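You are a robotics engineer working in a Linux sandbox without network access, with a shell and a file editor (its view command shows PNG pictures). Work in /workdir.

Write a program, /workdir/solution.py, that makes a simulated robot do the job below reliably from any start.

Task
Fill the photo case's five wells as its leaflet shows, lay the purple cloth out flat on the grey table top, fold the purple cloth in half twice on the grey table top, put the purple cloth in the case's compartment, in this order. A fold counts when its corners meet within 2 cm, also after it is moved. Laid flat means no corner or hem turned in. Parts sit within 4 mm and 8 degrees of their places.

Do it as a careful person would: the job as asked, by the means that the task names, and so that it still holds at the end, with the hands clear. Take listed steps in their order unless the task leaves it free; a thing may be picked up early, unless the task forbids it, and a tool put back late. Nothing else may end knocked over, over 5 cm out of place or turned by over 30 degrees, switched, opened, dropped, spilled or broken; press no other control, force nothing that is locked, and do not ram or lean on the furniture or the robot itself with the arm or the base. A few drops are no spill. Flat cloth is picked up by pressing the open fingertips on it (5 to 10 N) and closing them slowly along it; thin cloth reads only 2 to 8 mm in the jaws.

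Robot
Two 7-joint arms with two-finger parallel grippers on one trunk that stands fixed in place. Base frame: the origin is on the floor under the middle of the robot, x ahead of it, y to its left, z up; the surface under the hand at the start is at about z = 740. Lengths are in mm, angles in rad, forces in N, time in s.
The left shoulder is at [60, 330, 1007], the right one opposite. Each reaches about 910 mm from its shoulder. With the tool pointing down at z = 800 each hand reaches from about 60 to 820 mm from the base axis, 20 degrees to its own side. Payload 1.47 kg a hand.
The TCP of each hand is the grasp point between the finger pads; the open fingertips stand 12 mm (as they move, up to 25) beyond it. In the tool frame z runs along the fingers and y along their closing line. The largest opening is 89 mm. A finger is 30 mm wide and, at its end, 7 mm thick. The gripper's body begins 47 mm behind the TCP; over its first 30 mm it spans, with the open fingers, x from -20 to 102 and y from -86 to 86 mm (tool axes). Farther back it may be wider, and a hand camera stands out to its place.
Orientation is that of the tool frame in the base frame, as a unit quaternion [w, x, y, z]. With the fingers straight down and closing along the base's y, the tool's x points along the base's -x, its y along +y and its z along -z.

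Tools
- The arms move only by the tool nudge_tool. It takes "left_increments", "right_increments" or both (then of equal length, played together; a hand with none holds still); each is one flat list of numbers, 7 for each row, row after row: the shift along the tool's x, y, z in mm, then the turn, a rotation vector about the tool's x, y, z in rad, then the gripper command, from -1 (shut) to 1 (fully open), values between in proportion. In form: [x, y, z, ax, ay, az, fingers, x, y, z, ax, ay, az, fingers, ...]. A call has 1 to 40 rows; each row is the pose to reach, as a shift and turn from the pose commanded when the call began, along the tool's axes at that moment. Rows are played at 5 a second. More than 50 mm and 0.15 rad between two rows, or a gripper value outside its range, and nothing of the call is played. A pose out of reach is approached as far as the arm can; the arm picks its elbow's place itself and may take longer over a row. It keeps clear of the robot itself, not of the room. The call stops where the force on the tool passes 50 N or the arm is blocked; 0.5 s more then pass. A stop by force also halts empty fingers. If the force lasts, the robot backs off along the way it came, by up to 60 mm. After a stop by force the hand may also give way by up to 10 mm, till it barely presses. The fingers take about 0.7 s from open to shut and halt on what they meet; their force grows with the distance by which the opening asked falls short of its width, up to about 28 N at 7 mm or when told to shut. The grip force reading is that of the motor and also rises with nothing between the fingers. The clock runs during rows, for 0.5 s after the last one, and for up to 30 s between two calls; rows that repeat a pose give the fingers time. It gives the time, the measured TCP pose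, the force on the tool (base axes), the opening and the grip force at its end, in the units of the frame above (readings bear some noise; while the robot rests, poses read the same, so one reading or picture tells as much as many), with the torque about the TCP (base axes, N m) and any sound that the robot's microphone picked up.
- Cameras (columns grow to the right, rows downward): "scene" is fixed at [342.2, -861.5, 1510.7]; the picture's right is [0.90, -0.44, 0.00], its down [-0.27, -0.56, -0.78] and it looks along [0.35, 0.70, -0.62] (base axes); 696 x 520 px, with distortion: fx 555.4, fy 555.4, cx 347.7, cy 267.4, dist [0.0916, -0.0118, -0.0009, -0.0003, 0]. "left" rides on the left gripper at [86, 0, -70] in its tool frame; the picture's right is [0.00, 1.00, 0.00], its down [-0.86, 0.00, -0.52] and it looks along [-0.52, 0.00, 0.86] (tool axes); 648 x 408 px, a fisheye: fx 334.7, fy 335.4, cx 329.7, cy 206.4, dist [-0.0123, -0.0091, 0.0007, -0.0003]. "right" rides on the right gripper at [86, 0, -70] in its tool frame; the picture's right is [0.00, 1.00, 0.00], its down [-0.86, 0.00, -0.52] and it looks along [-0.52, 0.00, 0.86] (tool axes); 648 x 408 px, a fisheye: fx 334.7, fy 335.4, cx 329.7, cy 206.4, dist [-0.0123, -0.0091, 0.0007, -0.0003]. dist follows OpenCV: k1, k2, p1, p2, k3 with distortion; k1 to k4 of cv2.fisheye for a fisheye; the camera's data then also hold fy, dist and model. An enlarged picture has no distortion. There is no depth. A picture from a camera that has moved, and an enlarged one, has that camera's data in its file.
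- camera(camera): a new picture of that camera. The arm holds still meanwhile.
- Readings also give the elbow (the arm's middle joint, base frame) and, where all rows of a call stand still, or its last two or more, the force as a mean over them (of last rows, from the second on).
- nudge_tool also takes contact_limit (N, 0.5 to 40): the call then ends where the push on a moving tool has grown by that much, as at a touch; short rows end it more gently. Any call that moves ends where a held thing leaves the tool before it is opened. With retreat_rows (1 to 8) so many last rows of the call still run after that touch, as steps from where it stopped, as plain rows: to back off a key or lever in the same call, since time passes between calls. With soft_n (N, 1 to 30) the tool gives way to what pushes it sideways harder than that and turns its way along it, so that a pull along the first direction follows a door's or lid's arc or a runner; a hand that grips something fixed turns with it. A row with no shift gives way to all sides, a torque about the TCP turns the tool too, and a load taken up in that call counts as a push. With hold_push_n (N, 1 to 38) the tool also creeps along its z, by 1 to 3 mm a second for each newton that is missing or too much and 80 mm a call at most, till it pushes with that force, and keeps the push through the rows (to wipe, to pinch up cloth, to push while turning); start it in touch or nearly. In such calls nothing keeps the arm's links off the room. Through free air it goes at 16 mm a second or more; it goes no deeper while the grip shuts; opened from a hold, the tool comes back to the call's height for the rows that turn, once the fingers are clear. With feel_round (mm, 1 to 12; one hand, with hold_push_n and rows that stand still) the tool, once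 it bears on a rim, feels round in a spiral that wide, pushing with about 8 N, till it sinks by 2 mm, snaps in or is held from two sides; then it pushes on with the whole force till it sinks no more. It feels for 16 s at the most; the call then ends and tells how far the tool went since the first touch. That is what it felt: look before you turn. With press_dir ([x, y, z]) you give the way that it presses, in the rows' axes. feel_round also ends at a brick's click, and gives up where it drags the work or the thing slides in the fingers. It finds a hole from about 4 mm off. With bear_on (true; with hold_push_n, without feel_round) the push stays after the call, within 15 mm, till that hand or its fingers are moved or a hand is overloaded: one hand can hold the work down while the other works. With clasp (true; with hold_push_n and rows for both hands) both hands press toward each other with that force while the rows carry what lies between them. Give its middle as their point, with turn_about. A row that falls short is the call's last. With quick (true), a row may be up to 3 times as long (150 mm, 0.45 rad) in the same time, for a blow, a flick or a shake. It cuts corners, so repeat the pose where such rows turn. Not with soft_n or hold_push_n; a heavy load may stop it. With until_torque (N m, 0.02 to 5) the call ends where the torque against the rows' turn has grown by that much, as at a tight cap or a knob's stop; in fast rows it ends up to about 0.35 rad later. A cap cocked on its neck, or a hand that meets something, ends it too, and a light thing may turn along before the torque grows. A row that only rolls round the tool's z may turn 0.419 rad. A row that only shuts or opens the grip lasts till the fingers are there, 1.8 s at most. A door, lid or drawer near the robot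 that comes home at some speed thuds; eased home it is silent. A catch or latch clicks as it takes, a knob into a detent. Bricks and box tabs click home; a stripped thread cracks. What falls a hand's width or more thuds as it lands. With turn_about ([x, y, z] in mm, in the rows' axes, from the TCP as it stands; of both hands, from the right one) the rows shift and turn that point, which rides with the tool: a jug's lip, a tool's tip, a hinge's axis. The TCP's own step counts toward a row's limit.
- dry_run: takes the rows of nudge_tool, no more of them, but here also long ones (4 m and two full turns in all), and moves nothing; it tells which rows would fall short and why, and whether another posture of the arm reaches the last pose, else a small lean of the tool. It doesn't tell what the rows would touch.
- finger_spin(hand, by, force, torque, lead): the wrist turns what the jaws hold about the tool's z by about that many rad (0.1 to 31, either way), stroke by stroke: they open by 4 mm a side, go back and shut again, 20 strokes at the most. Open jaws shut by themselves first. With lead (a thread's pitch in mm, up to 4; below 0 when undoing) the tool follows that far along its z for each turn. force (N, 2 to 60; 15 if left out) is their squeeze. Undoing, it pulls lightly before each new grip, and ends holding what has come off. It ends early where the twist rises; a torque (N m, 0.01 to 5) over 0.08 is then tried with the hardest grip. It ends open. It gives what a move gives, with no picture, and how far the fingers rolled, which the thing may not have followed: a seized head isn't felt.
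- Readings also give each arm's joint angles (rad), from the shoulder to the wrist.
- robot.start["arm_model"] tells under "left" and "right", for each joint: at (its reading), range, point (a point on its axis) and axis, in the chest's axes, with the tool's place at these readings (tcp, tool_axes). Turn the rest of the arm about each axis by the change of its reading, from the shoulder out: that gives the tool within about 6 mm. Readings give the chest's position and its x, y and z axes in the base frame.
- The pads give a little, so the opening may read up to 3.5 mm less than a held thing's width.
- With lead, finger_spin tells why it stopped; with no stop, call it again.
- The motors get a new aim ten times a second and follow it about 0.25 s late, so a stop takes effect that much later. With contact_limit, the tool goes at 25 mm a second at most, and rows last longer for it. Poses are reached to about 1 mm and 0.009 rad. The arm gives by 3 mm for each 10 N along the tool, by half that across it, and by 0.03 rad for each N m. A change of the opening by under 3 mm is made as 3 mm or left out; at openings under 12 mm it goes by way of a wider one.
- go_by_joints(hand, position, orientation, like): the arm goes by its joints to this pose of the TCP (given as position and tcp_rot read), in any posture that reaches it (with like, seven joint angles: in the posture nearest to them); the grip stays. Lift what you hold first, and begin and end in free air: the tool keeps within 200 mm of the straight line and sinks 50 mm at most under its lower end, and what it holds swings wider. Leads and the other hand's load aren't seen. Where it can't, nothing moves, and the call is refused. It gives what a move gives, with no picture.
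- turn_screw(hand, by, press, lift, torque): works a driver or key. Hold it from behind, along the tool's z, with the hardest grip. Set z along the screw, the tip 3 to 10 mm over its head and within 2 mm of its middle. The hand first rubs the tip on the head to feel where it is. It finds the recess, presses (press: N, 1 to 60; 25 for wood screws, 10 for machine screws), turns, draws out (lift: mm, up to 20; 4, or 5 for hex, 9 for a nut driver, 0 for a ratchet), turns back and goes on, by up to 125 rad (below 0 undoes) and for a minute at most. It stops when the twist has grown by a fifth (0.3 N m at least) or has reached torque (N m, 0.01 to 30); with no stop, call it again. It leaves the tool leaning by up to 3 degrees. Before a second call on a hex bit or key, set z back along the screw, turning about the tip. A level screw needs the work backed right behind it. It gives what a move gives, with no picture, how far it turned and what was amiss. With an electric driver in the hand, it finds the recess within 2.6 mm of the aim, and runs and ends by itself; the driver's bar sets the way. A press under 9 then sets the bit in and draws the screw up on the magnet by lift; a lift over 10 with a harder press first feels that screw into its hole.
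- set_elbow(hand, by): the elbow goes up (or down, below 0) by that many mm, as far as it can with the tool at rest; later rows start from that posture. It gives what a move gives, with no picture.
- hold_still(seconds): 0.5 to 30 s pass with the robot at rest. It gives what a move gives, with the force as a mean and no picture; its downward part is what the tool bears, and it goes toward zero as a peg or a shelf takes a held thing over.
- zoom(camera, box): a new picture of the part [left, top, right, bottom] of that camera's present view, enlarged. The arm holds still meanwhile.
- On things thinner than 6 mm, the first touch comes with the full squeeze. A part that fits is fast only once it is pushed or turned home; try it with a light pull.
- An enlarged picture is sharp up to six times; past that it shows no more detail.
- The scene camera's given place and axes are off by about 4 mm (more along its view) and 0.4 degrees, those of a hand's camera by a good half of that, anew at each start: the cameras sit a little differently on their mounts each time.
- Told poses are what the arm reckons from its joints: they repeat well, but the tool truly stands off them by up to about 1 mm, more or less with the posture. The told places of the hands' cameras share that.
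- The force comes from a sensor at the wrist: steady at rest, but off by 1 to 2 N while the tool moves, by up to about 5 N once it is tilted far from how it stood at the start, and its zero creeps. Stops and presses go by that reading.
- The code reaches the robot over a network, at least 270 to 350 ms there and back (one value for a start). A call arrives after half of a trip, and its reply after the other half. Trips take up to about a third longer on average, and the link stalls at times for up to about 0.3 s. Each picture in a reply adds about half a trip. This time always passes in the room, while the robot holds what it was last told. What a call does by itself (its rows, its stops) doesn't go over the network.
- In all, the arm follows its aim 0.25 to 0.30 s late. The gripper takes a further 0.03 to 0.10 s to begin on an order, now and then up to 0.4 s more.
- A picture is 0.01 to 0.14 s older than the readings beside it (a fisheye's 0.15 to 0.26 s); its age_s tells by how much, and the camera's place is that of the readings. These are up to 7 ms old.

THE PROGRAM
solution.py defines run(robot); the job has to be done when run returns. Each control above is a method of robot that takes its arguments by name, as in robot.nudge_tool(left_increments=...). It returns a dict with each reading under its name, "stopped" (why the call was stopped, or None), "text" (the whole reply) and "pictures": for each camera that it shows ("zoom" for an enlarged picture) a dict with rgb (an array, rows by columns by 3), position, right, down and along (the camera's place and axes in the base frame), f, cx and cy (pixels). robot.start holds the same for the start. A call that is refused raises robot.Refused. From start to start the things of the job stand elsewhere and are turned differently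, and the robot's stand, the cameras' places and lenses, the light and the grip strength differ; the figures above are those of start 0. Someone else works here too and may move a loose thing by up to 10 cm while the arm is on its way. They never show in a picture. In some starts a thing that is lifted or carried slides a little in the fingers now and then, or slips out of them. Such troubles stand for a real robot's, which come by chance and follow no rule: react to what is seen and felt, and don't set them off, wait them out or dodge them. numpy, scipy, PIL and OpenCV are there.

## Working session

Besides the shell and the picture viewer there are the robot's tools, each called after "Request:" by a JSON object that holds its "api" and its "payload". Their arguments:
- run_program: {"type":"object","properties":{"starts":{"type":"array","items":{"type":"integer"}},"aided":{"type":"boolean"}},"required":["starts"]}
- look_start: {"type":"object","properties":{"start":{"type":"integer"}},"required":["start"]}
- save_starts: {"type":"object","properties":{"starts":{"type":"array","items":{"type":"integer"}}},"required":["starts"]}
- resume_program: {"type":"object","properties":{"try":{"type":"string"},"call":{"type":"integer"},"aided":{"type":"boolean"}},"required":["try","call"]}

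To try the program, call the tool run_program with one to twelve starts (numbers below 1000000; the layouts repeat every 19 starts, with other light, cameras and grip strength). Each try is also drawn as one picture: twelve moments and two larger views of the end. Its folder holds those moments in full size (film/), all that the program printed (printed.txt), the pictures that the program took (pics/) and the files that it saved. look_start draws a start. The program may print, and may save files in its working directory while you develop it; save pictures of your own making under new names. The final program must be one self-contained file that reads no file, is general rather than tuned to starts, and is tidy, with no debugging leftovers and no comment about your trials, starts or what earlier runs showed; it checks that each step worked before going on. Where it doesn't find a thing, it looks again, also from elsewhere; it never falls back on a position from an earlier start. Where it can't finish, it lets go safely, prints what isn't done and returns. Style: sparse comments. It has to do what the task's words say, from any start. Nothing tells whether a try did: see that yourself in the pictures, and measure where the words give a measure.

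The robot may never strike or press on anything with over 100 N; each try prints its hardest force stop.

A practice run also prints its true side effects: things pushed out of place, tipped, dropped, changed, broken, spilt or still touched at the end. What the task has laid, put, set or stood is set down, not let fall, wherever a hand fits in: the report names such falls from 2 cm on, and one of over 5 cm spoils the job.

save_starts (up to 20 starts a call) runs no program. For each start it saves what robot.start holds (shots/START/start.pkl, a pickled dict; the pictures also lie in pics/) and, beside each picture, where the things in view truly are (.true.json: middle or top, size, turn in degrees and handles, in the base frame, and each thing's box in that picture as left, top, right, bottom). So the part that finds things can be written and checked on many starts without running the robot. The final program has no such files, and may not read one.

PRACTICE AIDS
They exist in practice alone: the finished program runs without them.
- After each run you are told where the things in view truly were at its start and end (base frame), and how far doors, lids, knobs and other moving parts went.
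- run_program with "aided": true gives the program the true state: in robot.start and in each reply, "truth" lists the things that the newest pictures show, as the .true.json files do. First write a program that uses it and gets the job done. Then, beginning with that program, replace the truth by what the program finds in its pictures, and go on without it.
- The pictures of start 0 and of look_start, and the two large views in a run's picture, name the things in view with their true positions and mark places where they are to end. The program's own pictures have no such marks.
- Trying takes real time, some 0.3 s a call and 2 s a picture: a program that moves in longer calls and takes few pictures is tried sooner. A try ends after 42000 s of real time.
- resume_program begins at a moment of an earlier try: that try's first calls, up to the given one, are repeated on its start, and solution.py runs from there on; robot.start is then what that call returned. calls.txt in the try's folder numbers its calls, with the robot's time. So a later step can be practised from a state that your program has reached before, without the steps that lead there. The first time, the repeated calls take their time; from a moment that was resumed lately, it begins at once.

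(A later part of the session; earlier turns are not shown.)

```bash
cd /workdir && grep -h BITE runs/054*/log.txt | head -50; ls runs | tail -14; cat story.py; cat v/notch.py; cat ed.py
```

```text
  BITE A 12.0 2.1 9.7
  BITE B 7.6 2.1 6.9
  BITE C 3.1 2.7 6.7
  BITE C 2.1 2.1 4.8
  BITE D 0.0 0.0 5.9
  BITE A 16.1 0.0 12.8
  BITE B 10.4 2.1 3.3
  BITE D 3.4 1.9 4.1
  BITE A 15.1 2.7 9.2
  BITE B 10.5 2.7 6.8
  BITE C 2.5 2.5 3.4
  BITE D 4.0 1.9 3.8
  BITE D 4.3 1.9 6.9
  BITE A 12.8 2.9 9.4
  BITE B 10.0 2.4 7.0
  BITE C 1.9 1.9 5.6
  BITE D 12.4 12.4 5.6
  BITE A 16.3 2.7 8.7
  BITE B 10.9 2.0 6.5
  BITE C 3.3 3.3 6.0
  BITE A 13.6 3.5 9.1
  BITE B 9.9 2.0 6.4
  BITE C 3.5 3.5 6.0
  BITE D 4.3 4.3 7.2
  BITE A 13.2 4.3 9.8
  BITE B 8.4 4.3 6.6
  BITE C 1.9 1.9 8.3
  BITE D 3.1 3.1 8.3
  BITE B 9.7 2.0 7.1
053_start95
053_start98
054_start104
054_start106
054_start107
054_start108
054_start109
054_start110
054_start111
054_start112
054_start114
054_start116
054_start119
054_start121
"""one line per survey: story.py GLOB"""
import re,glob,sys,numpy as np
for d in sorted(glob.glob('runs/'+sys.argv[1])):
    print('==',d); act=''; n=t=0; T=open(d+'/log.txt').read().split('\n'); out=[]
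    for i,l in enumerate(T):
        m=re.match(r'\[(\d+)\].*real=[\d.]+/(\d+)',l)
        if m: n,t=int(m[1]),int(m[2])//60
        if 'left the tool' in l or 'leaves the tool' in l: act+='!slip'
        if l.startswith('  neat'): act+=l.split()[1][0]
        if l.startswith('  span'): act+='(%d)'%float(l.split()[1])
        if l.startswith('  iron'): act+='i' if 'True' in l else 'x'
        if l.startswith('  diagonals'): act+='d'
        if l.startswith('  BITE'): act+=' '.join(l.split()[1:4])
        if l.startswith('  snag'): act+='!snag'
        if 'REARRANGE' in l: act+='!RE'
        if l.startswith('PHASE'): act+={'PHASE fold the cloth':'F1','PHASE fold the cloth again':'F2','PHASE again':'AGAIN','PHASE smooth':'F1s'}.get(l,'STOW' if 'put' in l else '')
        if l.startswith(('  pinched','  lifted','  scooped')) and act.startswith(('F2','STOW')) or l.startswith('  w ') and act.startswith('F2'): act+=l.split(None,1)[1].replace(' ','')
        if l.startswith(('SUCCESS','STOPPED')): out.append(l)
        if l.startswith('survey'):
            sh=float(l.split(']')[1].split()[0]); c=T[i+1]; C=np.array(eval(c[8:c.index(']]')+2])); D=eval(c[c.index(' d ')+3:])
            s=f'{n}/{t}m {act} {sh:.0f}'
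            if sh>85: s+=' z'+','.join(str(z-741) for z in C[:,2])+f' {D[4]},{D[5]}'
            elif act.startswith('F1'): s+=f' pairs{sorted(D)[:2]}'
            elif act.startswith(('F2','STOW')): s+=f' max{max(D)}'
            out.append(s); act=''
    print(' | '.join(out))
exec(open('dev.py').read())
ims=[]
for a in sys.argv[1:]:
    r,n=a.split(':'); r,s=r.split('_'); v=load(f'runs/{int(r):03d}_start{s}/pk/{int(n):03d}.pkl'); pos,rot,w=v.tool
    tip=pos+tip_length(20)*rot[:,2]; out=unit(rot[:2,0]); U,V=np.arange(60,-40,-.5),np.arange(-60,60,.5)
    P=at(tip[:2]+U[:,None,None]*out+V[None,:,None]*left_of(out),741)
    im=cv2.remap(v.rgb[:,:,::-1].copy(),np.float32(v.project(P)),None,cv2.INTER_LINEAR); im=np.uint8(255*(im/255)**0.55)
    t=v.tone(P); m=np.uint8(255*np.nan_to_num(np.clip((t[...,0]*.5-t[...,1])/0.6,0,1)))
    cv2.putText(im,a[3:]+f' h{tip[2]-740:.0f}',(2,12),0,.45,(0,0,255),1); ims.append(np.vstack([im,cv2.merge([m]*3)]))
while len(ims)%8: ims.append(ims[0]*0)
cv2.imwrite('v/a.png',np.vstack([np.hstack(ims[i:i+8]) for i in range(0,len(ims),8)]))
def sub(f,a,b,n=1):
    f=f if '/' in f else f'/workdir/src/{f}.py'
    s=open(f).read(); assert a in s,(f,a); open(f,'w').write(s.replace(a,b) if n==0 else s.replace(a,b,n))
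def cut(f,a,b,new):
    """replace from a up to (not including) b; b None = end"""
    f=f if '/' in f else f'/workdir/src/{f}.py'
    s=open(f).read(); i=s.index(a); j=len(s) if b is None else s.index(b,i+1); open(f,'w').write(s[:i]+new+s[j:])
```

```bash
cd /workdir && python3 story.py '054*' ; ./lx 054_start104 60 110 230
```

```text
== runs/054_start104
7/0m  23 | 23/6m s(234) 66 | 42/10m s(239) 88 z0,0,0,-1 460,407 | 58/13m s 100 z0,0,0,9 484,465 | 61/13m  100 z0,0,0,9 484,465 | 73/14m d 101 z0,0,0,9 477,479 | 87/17m F1 51 pairs[8, 14] | 106/21m F2A 12.0 2.1[2.1,2.3][2.1,2.3] 47 max331 | 119/23m F1s 48 pairs[15, 30] | 132/24m F1s 48 pairs[15, 30] | 147/29m AGAINs(311) 58 | 163/33m s(319) 52 | 179/37m s(373) 63 | 194/40m s(224) 93 z2,12,0,0 450,368 | 207/42m ii 92 z3,8,0,0 447,374 | 222/45m O 100 z2,16,10,0 471,458 | 246/47m iiii 102 z0,13,10,0 478,472 | 261/50m dF1 51 | 281/53m F2B 7.6 2.1[2.1,2.1][2.1,2.1] 48 max340 | 284/53m F1s 49 pairs[3, 30] | 304/59m F2C 3.1 2.7[2.7,2.7][2.7,2.7][2.7,2.7] 26 max58 | 323/62m STOW[4.0] 26 max41 | SUCCESS False
== runs/054_start106
6/0m  24 | 23/6m s(189) 60 | 41/10m s(168) 88 z0,0,0,-1 414,445 | 57/12m O 90 z2,1,2,18 452,427 | 72/16m O 87 z0,0,10,1 429,343 | 88/19m O(249) 90 z0,14,-6,0 475,416 | 111/22m iiii 89 z6,3,-40,0 455,399 | 127/26m O(255) 98 z0,14,11,0 480,470 | 154/29m iiii 99 z0,1,5,0 484,478 | 157/29m  99 z0,1,5,0 484,478 | 172/32m dF1 50 | 193/36m F2C 2.1 2.1[2.1,2.3][2.1,2.3] 44 max310 | 206/37m F1s 45 pairs[6, 13] | 219/38m F1s 45 pairs[6, 12] | 234/42m AGAINs(301) 95 z0,0,0,0 482,470 | 249/45m s 99 z1,27,0,0 482,458 | 265/47m dF1 50 | 283/52m F2D 0.0 0.0[0.0,3.1] 49 max348 | 298/53m F1s 49 pairs[8, 21] | 315/57m F2A 16.1 0.0[0.0,3.1] 48 max348 | 324/57m F1s!RE!RE 49 pairs[9, 20] | 345/62m F2B 10.4 2.1[2.1,2.9][2.1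,2.9] 45 max318 | 361/63m F1s 46 pairs[5, 21] | 378/64m F1s 46 pairs[5, 21] | STOPPED CAP
== runs/054_start107
6/0m  22 | 23/5m s(274) 76 | 39/8m s(260) 99 z0,0,0,0 481,472 | 48/9m i 98 z0,0,-16,-1 475,474 | 63/11m s 100 z11,0,0,0 478,478 | 78/14m s 101 z5,0,0,0 481,475 | 90/16m s 98 z3,0,0,0 472,468 | 93/16m  98 z3,0,0,0 472,468 | 104/17m d 99 z3,0,0,0 463,489 | 118/20m F1 51 pairs[9, 12] | 135/26m F2D 3.4 1.9[1.9,4.2][1.9,4.2] 48 max341 | 138/26m F1s 49 pairs[8, 27] | 155/31m AGAINs(337) 48 | 172/34m s(307) 52 | 190/39m s(304) 51 | 211/44m s(298) 52 | 228/48m  23 | 241/51m s 23 | 252/53m s 23 | 269/57m s(264) 26 | 284/63m s(313) 47 | 299/67m s(205) 66 | STOPPED CAP
== runs/054_start108
6/0m  21 | 24/7m s(215) 61 | 40/11m s(198) 87 z0,0,0,0 407,432 | 55/14m O(281) 89 z4,1,0,5 441,440 | 71/17m s 88 z3,15,8,1 443,396 | 88/21m s(298) 94 z16,11,4,5 476,462 | 103/24m s 90 z15,9,7,10 440,430 | 118/28m s 96 z16,18,3,11 476,463 | 132/33m s 98 z14,13,2,24 478,458 | 135/33m  98 z14,13,2,24 478,458 | 149/36m dF1 49 | 166/39m F2A 15.1 2.7[2.7,2.7][2.7,2.7] 43 max305 | 179/40m F1s 44 pairs[13, 29] | 192/41m F1s 45 pairs[15, 29] | 209/45m AGAINs(296) 49 | 226/50m s(303) 50 | 243/54m s(308) 49 | 261/58m s(303) 51 | 276/61m s(285) 62 | 294/66m s(122) 62 | STOPPED CAP
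== runs/054_start109
6/0m  21 | 23/6m s(284) 70 | 44/10m s(289) 93 z0,13,-3,0 459,439 | 57/11m i 95 z0,13,-5,0 458,446 | 74/15m O 99 z10,13,11,10 480,462 | 102/17m iiii 100 z5,11,9,10 484,475 | 111/18m  100 z5,11,9,10 484,475 | 131/21m dF1 50 | 155/26m F2B 10.5 2.7[2.7,5.1][2.7,5.1] 44 max309 | 175/28m F1s 45 pairs[14, 28] | 197/29m F1s 46 pairs[14, 27] | 215/33m AGAINs(301) 49 | 237/37m s(301) 50 | 256/41m s(296) 57 | 274/45m s(346) 59 | 293/48m s(294) 96 z0,0,0,-9 474,442 | 306/48m xi 96 z0,0,0,-9 474,443 | 324/52m s(303) 92 z0,7,0,0 473,433 | 342/55m s 91 z0,11,0,0 475,428 | 355/56m i 90 z0,11,0,0 475,428 | 374/59m s 97 z0,0,0,0 475,447 | 392/61m ii 98 z0,0,0,0 475,450 | 410/64m O(300) 90 z12,1,11,11 452,425 | 429/67m O(303) 98 z0,0,0,1 477,449 | STOPPED CAP
== runs/054_start110
6/0m  26 | 23/6m s(163) 55 | 38/9m s(199) 74 | 54/14m s(274) 100 z0,0,0,0 477,446 | 62/15m i 101 z0,0,0,0 477,447 | 78/18m O(280) 91 z3,1,6,15 425,438 | 106/20m iiii 93 z1,1,5,15 441,452 | 121/23m s 101 z8,15,0,21 476,463 | 124/24m  101 z8,15,0,21 476,463 | 145/28m dF1!RE 51 | 163/32m F2C 2.5 2.5[2.5,1.9][2.5,1.9] 45 max322 | 168/33m F1s 45 pairs[25, 30] | 176/33m F1s 46 pairs[25, 30] | 196/38m AGAINs(292) 49 | 213/41m s(317) 47 | 228/44m s(300) 99 z0,13,2,0 472,452 | 244/45m ii 101 z0,13,2,4 472,469 | 256/46m d 101 z0,13,0,4 487,463 | 275/49m F1!RE 51 pairs[6, 14] | 293/53m F2D 4.0 1.9[1.9,1.9][1.9,1.9] 46 max329 | 304/54m F1s!RE 46 pairs[8, 28] | 310/54m F1s 46 pairs[8, 28] | 328/58m AGAINs(313) 50 | 348/61m s(316) 50 | 365/64m s(309) 50 | STOPPED CAP
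== runs/054_start111
6/0m  21 | 19/2m s!slip 22 | 34/7m s(236) 58 | 49/10m s(217) 83 | 65/14m s(293) 98 z0,-1,0,0 475,399 | 79/16m ii 100 z0,-1,0,0 484,403 | 95/19m O 93 z1,0,2,1 448,430 | 119/21m iiii 104 z0,0,1,13 487,469 | 122/21m  104 z0,0,1,13 487,469 | 133/22m d 105 z1,0,2,9 485,481 | 149/26m F1 52 pairs[2, 13] | 168/31m F2D 4.3 1.9[1.9,5.2][1.9,5.2] 49 max327 | 181/32m F1s 50 pairs[5, 13] | 198/36m F2A 12.8 2.9[2.9,4.3][2.9,4.3] 48 max329 | 211/37m F1s 49 pairs[3, 12] | 228/40m F2B 10.0 2.4[2.4,4.8][2.4,4.8] 44 max309 | 241/41m F1s 45 pairs[2, 11] | 254/42m F1s 45 pairs[2, 12] | 269/47m AGAINs(300) 54 | 285/50m s(324) 102 z2,0,5,-18 483,467 | 301/53m O 103 z11,12,0,9 483,465 | 329/56m iiii 104 z8,9,0,7 488,480 | 344/58m dF1 52 | 363/62m F2C 1.9 1.9[1.9,2.9][1.9,2.9] 49 max324 | 376/63m F1s 50 pairs[5, 10] | STOPPED CAP
== runs/054_start112
6/0m  22 | 22/7m s(222) 67 | 38/10m s(258) 92 z3,0,0,0 437,417 | 52/12m ii 97 z0,0,0,0 439,414 | 66/15m O 103 z6,10,10,27 482,437 | 91/17m iiii 104 z3,8,7,21 483,470 | 95/17m  104 z3,8,7,21 483,470 | 110/20m dF1 52 | 129/24m F2A 16.3 2.7[2.7,2.7][2.7,2.7] 45 max311 | 146/25m F1s 46 pairs[6, 25] | 163/27m F1s 46 pairs[6, 24] | 181/31m AGAINs(314) 42 | 201/35m s(278) 41 | 217/39m s(304) 68 | 233/42m s(314) 90 z25,9,6,25 447,430 | 250/46m s(311) 103 z0,10,0,0 479,480 | 264/48m dF1 52 | 283/52m F2B 10.9 2.0[2.0,2.0][2.0,2.0] 47 max335 | 293/52m F1s 47 pairs[6, 8] | 303/53m F1s 47 pairs[6, 8] | 320/57m AGAINs(318) 44 | 343/61m s(295) 46 | 361/65m s(290) 52 | STOPPED CAP
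== runs/054_start114
6/0m  25 | 23/6m s(125) 41 | 38/9m s(279) 100 z12,0,0,0 477,434 | 46/10m i 101 z12,0,0,0 477,433 | 61/13m s(276) 101 z9,0,0,0 477,459 | 70/14m i 102 z9,0,0,0 477,467 | 84/17m O 102 z3,22,8,22 474,437 | 109/19m iiii 103 z0,7,8,17 482,468 | 112/19m  103 z0,7,8,17 482,468 | 126/22m dF1 51 | 144/27m F2C 3.3 3.3[3.3,2.0][3.3,2.0] 48 max325 | 160/28m F1s 48 pairs[18, 21] | 177/30m F1s 49 pairs[17, 21] | 195/33m AGAINs(299) 46 | 212/37m s(303) 47 | 230/40m s(306) 48 | 248/43m s(311) 50 | 266/46m  25 | 283/51m s(276) 49 | 299/55m s(198) 81 | 315/59m s(292) 98 z15,0,0,-12 463,432 | 334/60m iii 100 z15,0,0,0 468,411 | 351/63m O(311) 101 z0,19,18,11 468,425 | 375/66m iiii 103 z0,24,11,10 480,443 | STOPPED CAP
== runs/054_start116
7/0m  29 | 24/6m s(174) 57 | 39/10m s(182) 68 | 55/13m s(312) 101 z0,0,0,0 484,476 | 58/13m  102 z0,0,0,0 484,476 | 69/14m d 103 z0,0,0,0 479,489 | 84/17m F1 52 pairs[3, 8] | 104/20m F2A 13.6 3.5[3.5,2.0][3.5,2.0] 46 max314 | 107/20m F1s 46 pairs[5, 6] | 124/25m AGAINs(308) 53 | 142/29m s(282) 47 | 161/33m s(310) 55 | 173/34m s!slip 53 | 190/38m s(106) 75 | 206/42m s(300) 98 z3,0,0,0 483,439 | 215/43m i 102 z3,0,0,0 484,437 | 229/46m O 92 z0,22,2,0 453,418 | 254/48m iiii 103 z0,17,7,8 486,472 | 266/49m d 104 z0,17,7,8 484,481 | 281/52m F1 51 pairs[1, 22] | 300/56m F2B 9.9 2.0[2.0,4.4][2.0,4.4] 47 max324 | 313/57m F1s 48 pairs[3, 30] | 326/58m F1s 48 pairs[3, 29] | 346/63m F2C 3.5 3.5[3.5,2.9][3.5,2.9][3.5,2.9] 26 max63 | 363/65m STOW[3.3] 26 max13 | SUCCESS True
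== runs/054_start119
6/0m  24 | 23/6m s(213) 52 | 38/10m s(235) 92 z0,2,0,0 393,452 | 57/12m iii 95 z0,0,2,-1 396,480 | 72/15m O 100 z12,0,0,12 470,469 | 95/17m iiii 102 z5,0,0,11 479,475 | 99/17m  101 z5,0,0,11 479,475 | 114/20m dF1 51 | 135/25m F2D 4.3 4.3[4.3,3.6][4.3,3.6] 50 max343 | 148/27m F1s 51 pairs[8, 12] | 165/31m F2A 13.2 4.3[4.3,3.1][4.3,3.1] 49 max332 | 178/32m F1s 50 pairs[7, 12] | 196/36m F2B 8.4 4.3[4.3,4.8][4.3,4.8] 43 max309 | 209/37m F1s 44 pairs[8, 11] | 223/38m F1s 45 pairs[8, 12] | 238/42m AGAINs(298) 100 z12,0,0,19 475,467 | 246/42m i 100 z12,0,-13,14 472,472 | 257/44m d 96 z5,0,-19,14 478,455 | 272/47m s 100 z10,0,0,13 479,469 | 286/50m F1 51 pairs[8, 19] | 305/55m F2C 1.9 1.9[1.9,1.9][1.9,1.9] 48 max344 | 320/57m F1s 51 pairs[5, 18] | 340/62m F2D 3.1 3.1[3.1,4.3][3.1,4.3][2.9,4.0] 27 max36 | 361/64m STOW[2.9] 26 max25 | SUCCESS True
== runs/054_start121
6/0m  22 | 23/6m s(221) 62 | 38/9m s(251) 83 | 53/13m s(277) 97 z0,0,0,0 485,421 | 66/14m i 100 z0,0,0,12 485,424 | 82/17m O(277) 90 z1,2,-9,3 452,406 | 99/20m s(270) 90 z1,7,2,0 449,438 | 107/21m i 90 z1,8,2,-5 450,438 | 124/25m O(266) 91 z8,12,23,6 434,433 | 149/28m iiii 92 z7,10,6,5 443,434 | 165/32m s 90 z0,6,6,5 429,424 | 181/35m s(262) 90 z0,10,9,4 438,434 | 197/39m s(279) 89 z7,12,11,6 434,421 | 215/42m s 78 | 231/45m s(297) 90 z0,0,18,19 427,413 | 247/49m O(292) 91 z2,1,3,0 453,424 | 270/51m iiii 92 z2,1,-8,0 459,433 | 284/54m s 101 z11,14,11,0 483,463 | 287/54m  101 z11,14,11,0 483,463 | 303/57m dF1 51 | 322/61m F2B 9.7 2.0[2.0,4.8][2.0,4.8] 46 max312 | 335/62m F1s 47 pairs[7, 24] | 348/63m F1s 47 pairs[7, 24] | 365/67m AGAINs(304) 48 | STOPPED CAP
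[60] camera {camera: left}
[61] zoom {camera: left,box: [182,34,475,326]}
survey [519,62] 100 [([630,-143],0.1),([730,181],0),([402,272],0.5),([314,-60],0.1)] [334,336,345,344]
   true [[729,181,741],[636,-143,741],[307,-55,741],[407,262,750]] 0.98 751 d [337,341,333,332,484,465]
  left mount [0.2,1.5,0.1]
  diagonals 476 484
[62] set_elbow {hand: right,by: 1015324971924531} t=193 R[370,-429,1031] F[-0.4,-0.2,0.3] w50 q[0.1,-0.6,-0.3,2.3,-0.2,1.3,-1.4]
[63] {left: 20,right: 20} t=198 L[418,232,836] F[0,0.3,0.5] w19 q[0.6,-0.1,-0.3,2.6,-0,0.7,0.8] R[608,-101,835] F[-0.2,-0.2,0] w18 q[0.4,0.6,0,1.7,0,0.9,-0.1]
[64] camera {camera: right}
  match 0 724
[65] {right: 15,left: 15,contact_limit: 5} t=203 L[421,234,766] F[-0.2,0.2,1.5] w19 q[0.6,0.1,-0.3,2.6,0.1,0.4,0.7] R[611,-103,766] F[-0.3,-0.3,1] w18 q[0.4,0.7,0,1.7,-0,0.8,-0.1] !! ["stopped in row 15 (left hand): touch
[66] {right: 10,left: 10,hold_push_n: 8} t=206 L[418,241,765] F[0.6,-1.6,7.3] w19 q[0.6,0.1,-0.3,2.6,0.1,0.4,0.7] R[616,-109,766] F[-1.9,1.2,8.9] w19 q[0.4,0.7,0,1.7,-0,0.8,-0.1]
   true [[729,187,741],[645,-149,741],[312,-52,741],[406,267,750]] 0.99 750 d [346,347,333,333,481,480]
[67] {right: 2,left: 2} t=207 L[418,241,765] F[0.6,-1.7,7.4] w19 q[0.6,0.1,-0.3,2.6,0.1,0.4,0.7] R[616,-109,766] F[-2,1.4,8.8] w19 q[0.4,0.7,0,1.7,-0,0.8,-0.1]
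[68] {right: 4,left: 4} t=209 L[415,243,831] F[-0.3,0.2,0.1] w19 q[0.6,-0.1,-0.3,2.6,-0.1,0.7,0.8] R[615,-112,831] F[-0.2,-0.2,0.3] w18 q[0.4,0.6,0,1.7,-0,0.9,-0.1]
[69] camera {camera: right}
[70] camera {camera: left}
[71] {left: 11,right: 11} t=214 L[475,58,1139] F[-0.4,0.4,0.4] w88 q[0.7,-0.2,0,1.9,-0.3,1.1,0.8] R[369,-428,1032] F[-0.4,-0.1,-0.1] w18 q[0,-0.5,-0.3,2.3,-0.1,1.3,-0.3]
[72] camera {camera: left}
[73] zoom {camera: left,box: [179,33,477,330]}
survey [520,62] 100 [([642,-151],0),([726,185],0),([397,278],0.8),([317,-55],0.2)] [338,343,340,341]
   true [[726,185,741],[643,-151,741],[312,-52,741],[405,265,750]] 0.98 750 d [346,345,330,331,477,479]
  oblong [338,340,341,342] 2 5.1969 -8.7876
PHASE fold the cloth
  way 0.9 [('l',[556,206],76),('r',[485,-83],76)] -14 -> [545,80] 0 [[0,0,0,0,2,20,40],[0,0,0,0,2,20,30]]
[74] {left: 15,right: 15} t=224 L[555,208,833] F[-0.3,0.4,0.5] w45 q[0.5,0.3,-0.3,2.1,0.1,0.8,-1.7] R[484,-83,833] F[-0.1,-0.3,-0.1] w46 q[0.2,0.3,0.4,2.1,-0.1,0.8,2.4]
[75] camera {camera: left}
  match 0 817
[76] {left: 15,right: 15,contact_limit: 5} t=228 L[555,207,764] F[-0.3,0.3,0.6] w45 q[0.5,0.5,-0.2,2.1,0.2,0.6,-1.7] R[484,-82,765] F[0.1,-0.3,1.3] w45 q[0.2,0.4,0.3,2.2,-0.2,0.6,2.5] !! ["stopped in row 15 (right hand): touch
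[77] {left: 8,right: 8,hold_push_n: 8} t=241 L[557,205,765] F[-0.1,0.8,8] w2.3 q[0.5,0.5,-0.2,2.1,0.2,0.6,-1.7] R[485,-81,766] F[-1.7,-0.6,7.9] w2.3 q[0.2,0.4,0.3,2.1,-0.2,0.6,2.5]
  pinched [2.3,2.3]
   true [[711,191,741],[626,-146,741],[333,-60,741],[426,260,750]] 0.88 758 d [348,305,333,293,454,453]
[78] {left: 2,right: 2} t=242 L[553,207,775] F[-0.2,0.5,0.3] w2.3 q[0.5,0.4,-0.2,2.1,0.2,0.6,-1.7] R[483,-83,776] F[-0.1,-0.1,0.1] w2.3 q[0.2,0.4,0.3,2.2,-0.2,0.6,2.5]
  lifted [2.3,2.3]
[79] {left: 26,right: 26} t=248 L[517,226,799] F[-0.6,0.6,0.5] w2.3 q[0.4,0.5,-0.3,1.9,0.2,1.1,-1.5] R[517,-66,799] F[-0.4,-0.1,0] w2.3 q[0.2,0.7,0.3,1.6,-0,1.2,2.1]
  w [2.3,2.3]
   true [[367,252,741],[366,-93,741],[361,-86,741],[371,246,751]] 0.47 792 d [345,9,332,12,338,339]
[80] {left: 12,right: 12,contact_limit: 6} t=251 L[561,227,772] F[-0.5,0.6,0.2] w2.3 q[0.3,1,-0.2,1.1,0.2,1.7,-1.5] R[557,-67,774] F[-0.4,-0.3,-0.3] w2.3 q[0.2,1,0.3,1.1,-0,1.5,2]
[81] {left: 2,right: 2} t=253 L[551,227,781] F[-0.4,0.5,0.5] w32 q[0.3,1,-0.2,1.2,0.2,1.7,-1.5] R[546,-67,780] F[0,-0.2,-0.1] w31 q[0.2,0.9,0.3,1.2,-0,1.5,2]
[82] {left: 4,right: 4} t=254 L[566,227,843] F[-0.7,1,-0.2] w32 q[0.2,1,-0.2,1,0.2,1.9,-1.5] R[558,-66,847] F[0.1,-0.4,0] w31 q[0.2,0.9,0.3,1.1,0,1.7,2]
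[83] camera {camera: left}
[84] camera {camera: right}
[85] {left: 15,right: 15} t=259 L[423,79,1140] F[-0.2,0.6,0.2] w88 q[0.7,-0.4,0,2.1,-0.3,1.1,0.8] R[370,-431,1032] F[-0.2,0,0.2] w31 q[-0.3,-0.5,-0.1,2.3,-0,1.3,1.8]
[86] camera {camera: left}
[87] zoom {camera: left,box: [198,48,458,307]}
survey [475,80] 51 [([391,-93],0),([561,-91],0),([565,249],0),([391,257],0.3)] [169,337,173,349]
   true [[392,253,741],[390,-94,741],[389,-86,741],[401,248,751]] 0.5 752 d [347,8,334,14,339,342]
  oblong [169,172,336,348] 2 3 -6.3968997
PHASE fold the cloth again
  way 2 [('l',[412,81],359),('r',[540,80],179)] 269 -> [410,-75] 270 [[10,10,10,10,6,24,36],[0,0,0,0,11,24,36]]
[88] {left: 21,right: 21} t=278 L[410,82,861] F[-0.3,0.5,0.4] w51 q[1.1,-0.1,-0.4,2.5,-0.3,0.6,-2] R[525,34,847] F[-0.4,-0.1,0.1] w46 q[0.4,0.6,0.4,1.7,-0.2,1,1]
[89] {left: 3,right: 3} t=279 L[407,82,835] F[-0.2,0.5,0.2] w47 q[1.1,0,-0.4,2.5,-0.2,0.5,-2.3] R[540,79,832] F[-0.5,-0.3,0.5] w46 q[0.4,0.7,0.4,1.5,-0.3,1,0.9]
[90] camera {camera: left}
  match 0 773
[91] {left: 15,right: 15,contact_limit: 5} t=284 L[407,80,766] F[-0.1,0.4,1.7] w47 q[1.1,0.2,-0.4,2.5,-0,0.3,-2.4] R[540,79,765] F[-0.2,0.1,1] w46 q[0.4,0.8,0.4,1.5,-0.3,0.9,0.9] !! ["stopped in row 15 (left hand): touch
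[92] {left: 9,right: 9,hold_push_n: 8} t=288 L[409,79,766] F[-0.8,1,7.4] w48 q[1.1,0.2,-0.4,2.5,-0,0.3,-2.4] R[541,81,766] F[-1.1,-0.7,8] w2.3 q[0.4,0.8,0.3,1.5,-0.3,0.9,0.9]
[93] {right: 4} t=289 R[536,80,795] F[-0.4,-0.4,0] w2.3 q[0.4,0.8,0.4,1.5,-0.3,0.9,0.9]
[94] {left: 8,hold_push_n: 8} t=293 L[409,80,768] F[0.2,0.4,6.8] w12 q[1.1,0.2,-0.4,2.5,-0,0.3,-2.4]
[95] {left: 7} t=295 L[408,81,778] F[-0.2,0.4,0.2] w2.1 q[1.1,0.2,-0.4,2.5,-0.1,0.3,-2.4]
  BITE A 12 2.1 9.7
  pinched [2.1,2.3]
   true [[395,234,741],[410,-89,742],[394,-67,741],[406,228,751]] 0.45 782 d [323,27,295,16,301,317]
[96] {left: 3,right: 3} t=297 L[407,81,800] F[0,0.3,0] w2.1 q[1.1,0.1,-0.5,2.5,-0.2,0.4,-2.4] R[540,79,798] F[-0.6,-0.4,0.1] w2.3 q[0.4,0.8,0.4,1.5,-0.3,1,0.9]
  lifted [2.1,2.3]
[97] zoom {camera: left,box: [205,107,455,357]}
  PIC 97
   true [[395,231,741],[410,-89,742],[391,-64,741],[405,224,751]] 0.45 792 d [320,31,289,16,295,313]
[98] {left: 7,right: 7,contact_limit: 5} t=300 L[408,80,772] F[0.1,0.3,1.9] w2.1 q[1.1,0.2,-0.4,2.5,-0.1,0.3,-2.4] R[540,79,768] F[-0.3,-0.4,0.5] w2.3 q[0.4,0.8,0.3,1.5,-0.3,0.9,0.9] !! ["stopped in row 7 (left hand): touch
[99] {left: 2,right: 2} t=302 L[407,80,772] F[-0.3,0.4,0.1] w48 q[1.1,0.2,-0.4,2.5,-0.1,0.3,-2.4] R[540,79,768] F[-0.2,-0.5,0.1] w48 q[0.4,0.8,0.3,1.5,-0.3,0.9,0.9]
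[100] {left: 4,right: 4} t=304 L[403,81,841] F[0.2,0.3,0.3] w48 q[1.1,-0,-0.5,2.5,-0.2,0.5,-2.3] R[540,79,838] F[-0.6,-0.4,-0.1] w48 q[0.4,0.7,0.4,1.5,-0.3,1,0.9]
[101] camera {camera: left}
[102] camera {camera: right}
[103] {left: 25,right: 25} t=311 L[369,429,1032] F[-0.2,0.4,0.3] w48 q[0.1,-0.6,-0.3,2.3,-0.2,1.3,-0.4] R[368,-428,1033] F[-0.3,-0.2,0.2] w48 q[-0.2,-0.5,-0.1,2.3,-0.1,1.3,0.3]
[104] {left: 15,right: 15} t=315 L[429,81,1141] F[-0.2,0.4,0.2] w88 q[0.2,-0.4,0.4,2.1,-0.1,1.1,0.6] R[369,-430,1032] F[-0.5,-0.5,0.2] w48 q[-0.2,-0.5,-0.1,2.3,-0.1,1.3,0.5]
[105] camera {camera: left}
[106] zoom {camera: left,box: [211,56,459,304]}
survey [476,73] 47 [([564,-77],0),([565,231],0),([391,236],0.3),([402,-97],0.6)] [334,168,308,172]
   true [[391,232,741],[410,-98,743],[391,-75,741],[401,227,751]] 0.47 765 d [331,30,302,15,307,325]
PHASE smooth
  way 1 [('r',[553,-41],90),('l',[554,193],90)] 0 -> [470,35] 15 [[32,20,10,10,12,20,40],[32,20,10,10,12,20,40]]
[107] {left: 14,right: 14} t=322 L[595,194,837] F[-0.4,0.3,0.3] w39 q[0.1,1,0.3,1,-0.1,1.7,-1.3] R[587,-53,843] F[-0.5,-0.4,-0.4] w39 q[0.3,1.2,0.2,0.5,0,1.9,2] !! ['right hand out of reach,approached as far as the arm can: row 13
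[108] camera {camera: right}
  match 52 643
[109] {right: 15,left: 15,contact_limit: 5} t=327 L[559,192,779] F[-0.3,0.4,0.3] w39 q[0,0.9,0.3,1.3,-0.1,1.5,-1.3] R[557,-41,779] F[-0.3,-0.5,0] w39 q[0.3,1.1,0.2,0.9,0.1,1.6,2]
[110] {right: 2,left: 2} t=328 L[552,193,778] F[-0.1,0.5,1.1] w39 q[0,0.9,0.3,1.4,-0.1,1.5,-1.3] R[551,-40,779] F[-0.6,-0.3,0.1] w39 q[0.3,1,0.3,1,0,1.6,2.1]
```

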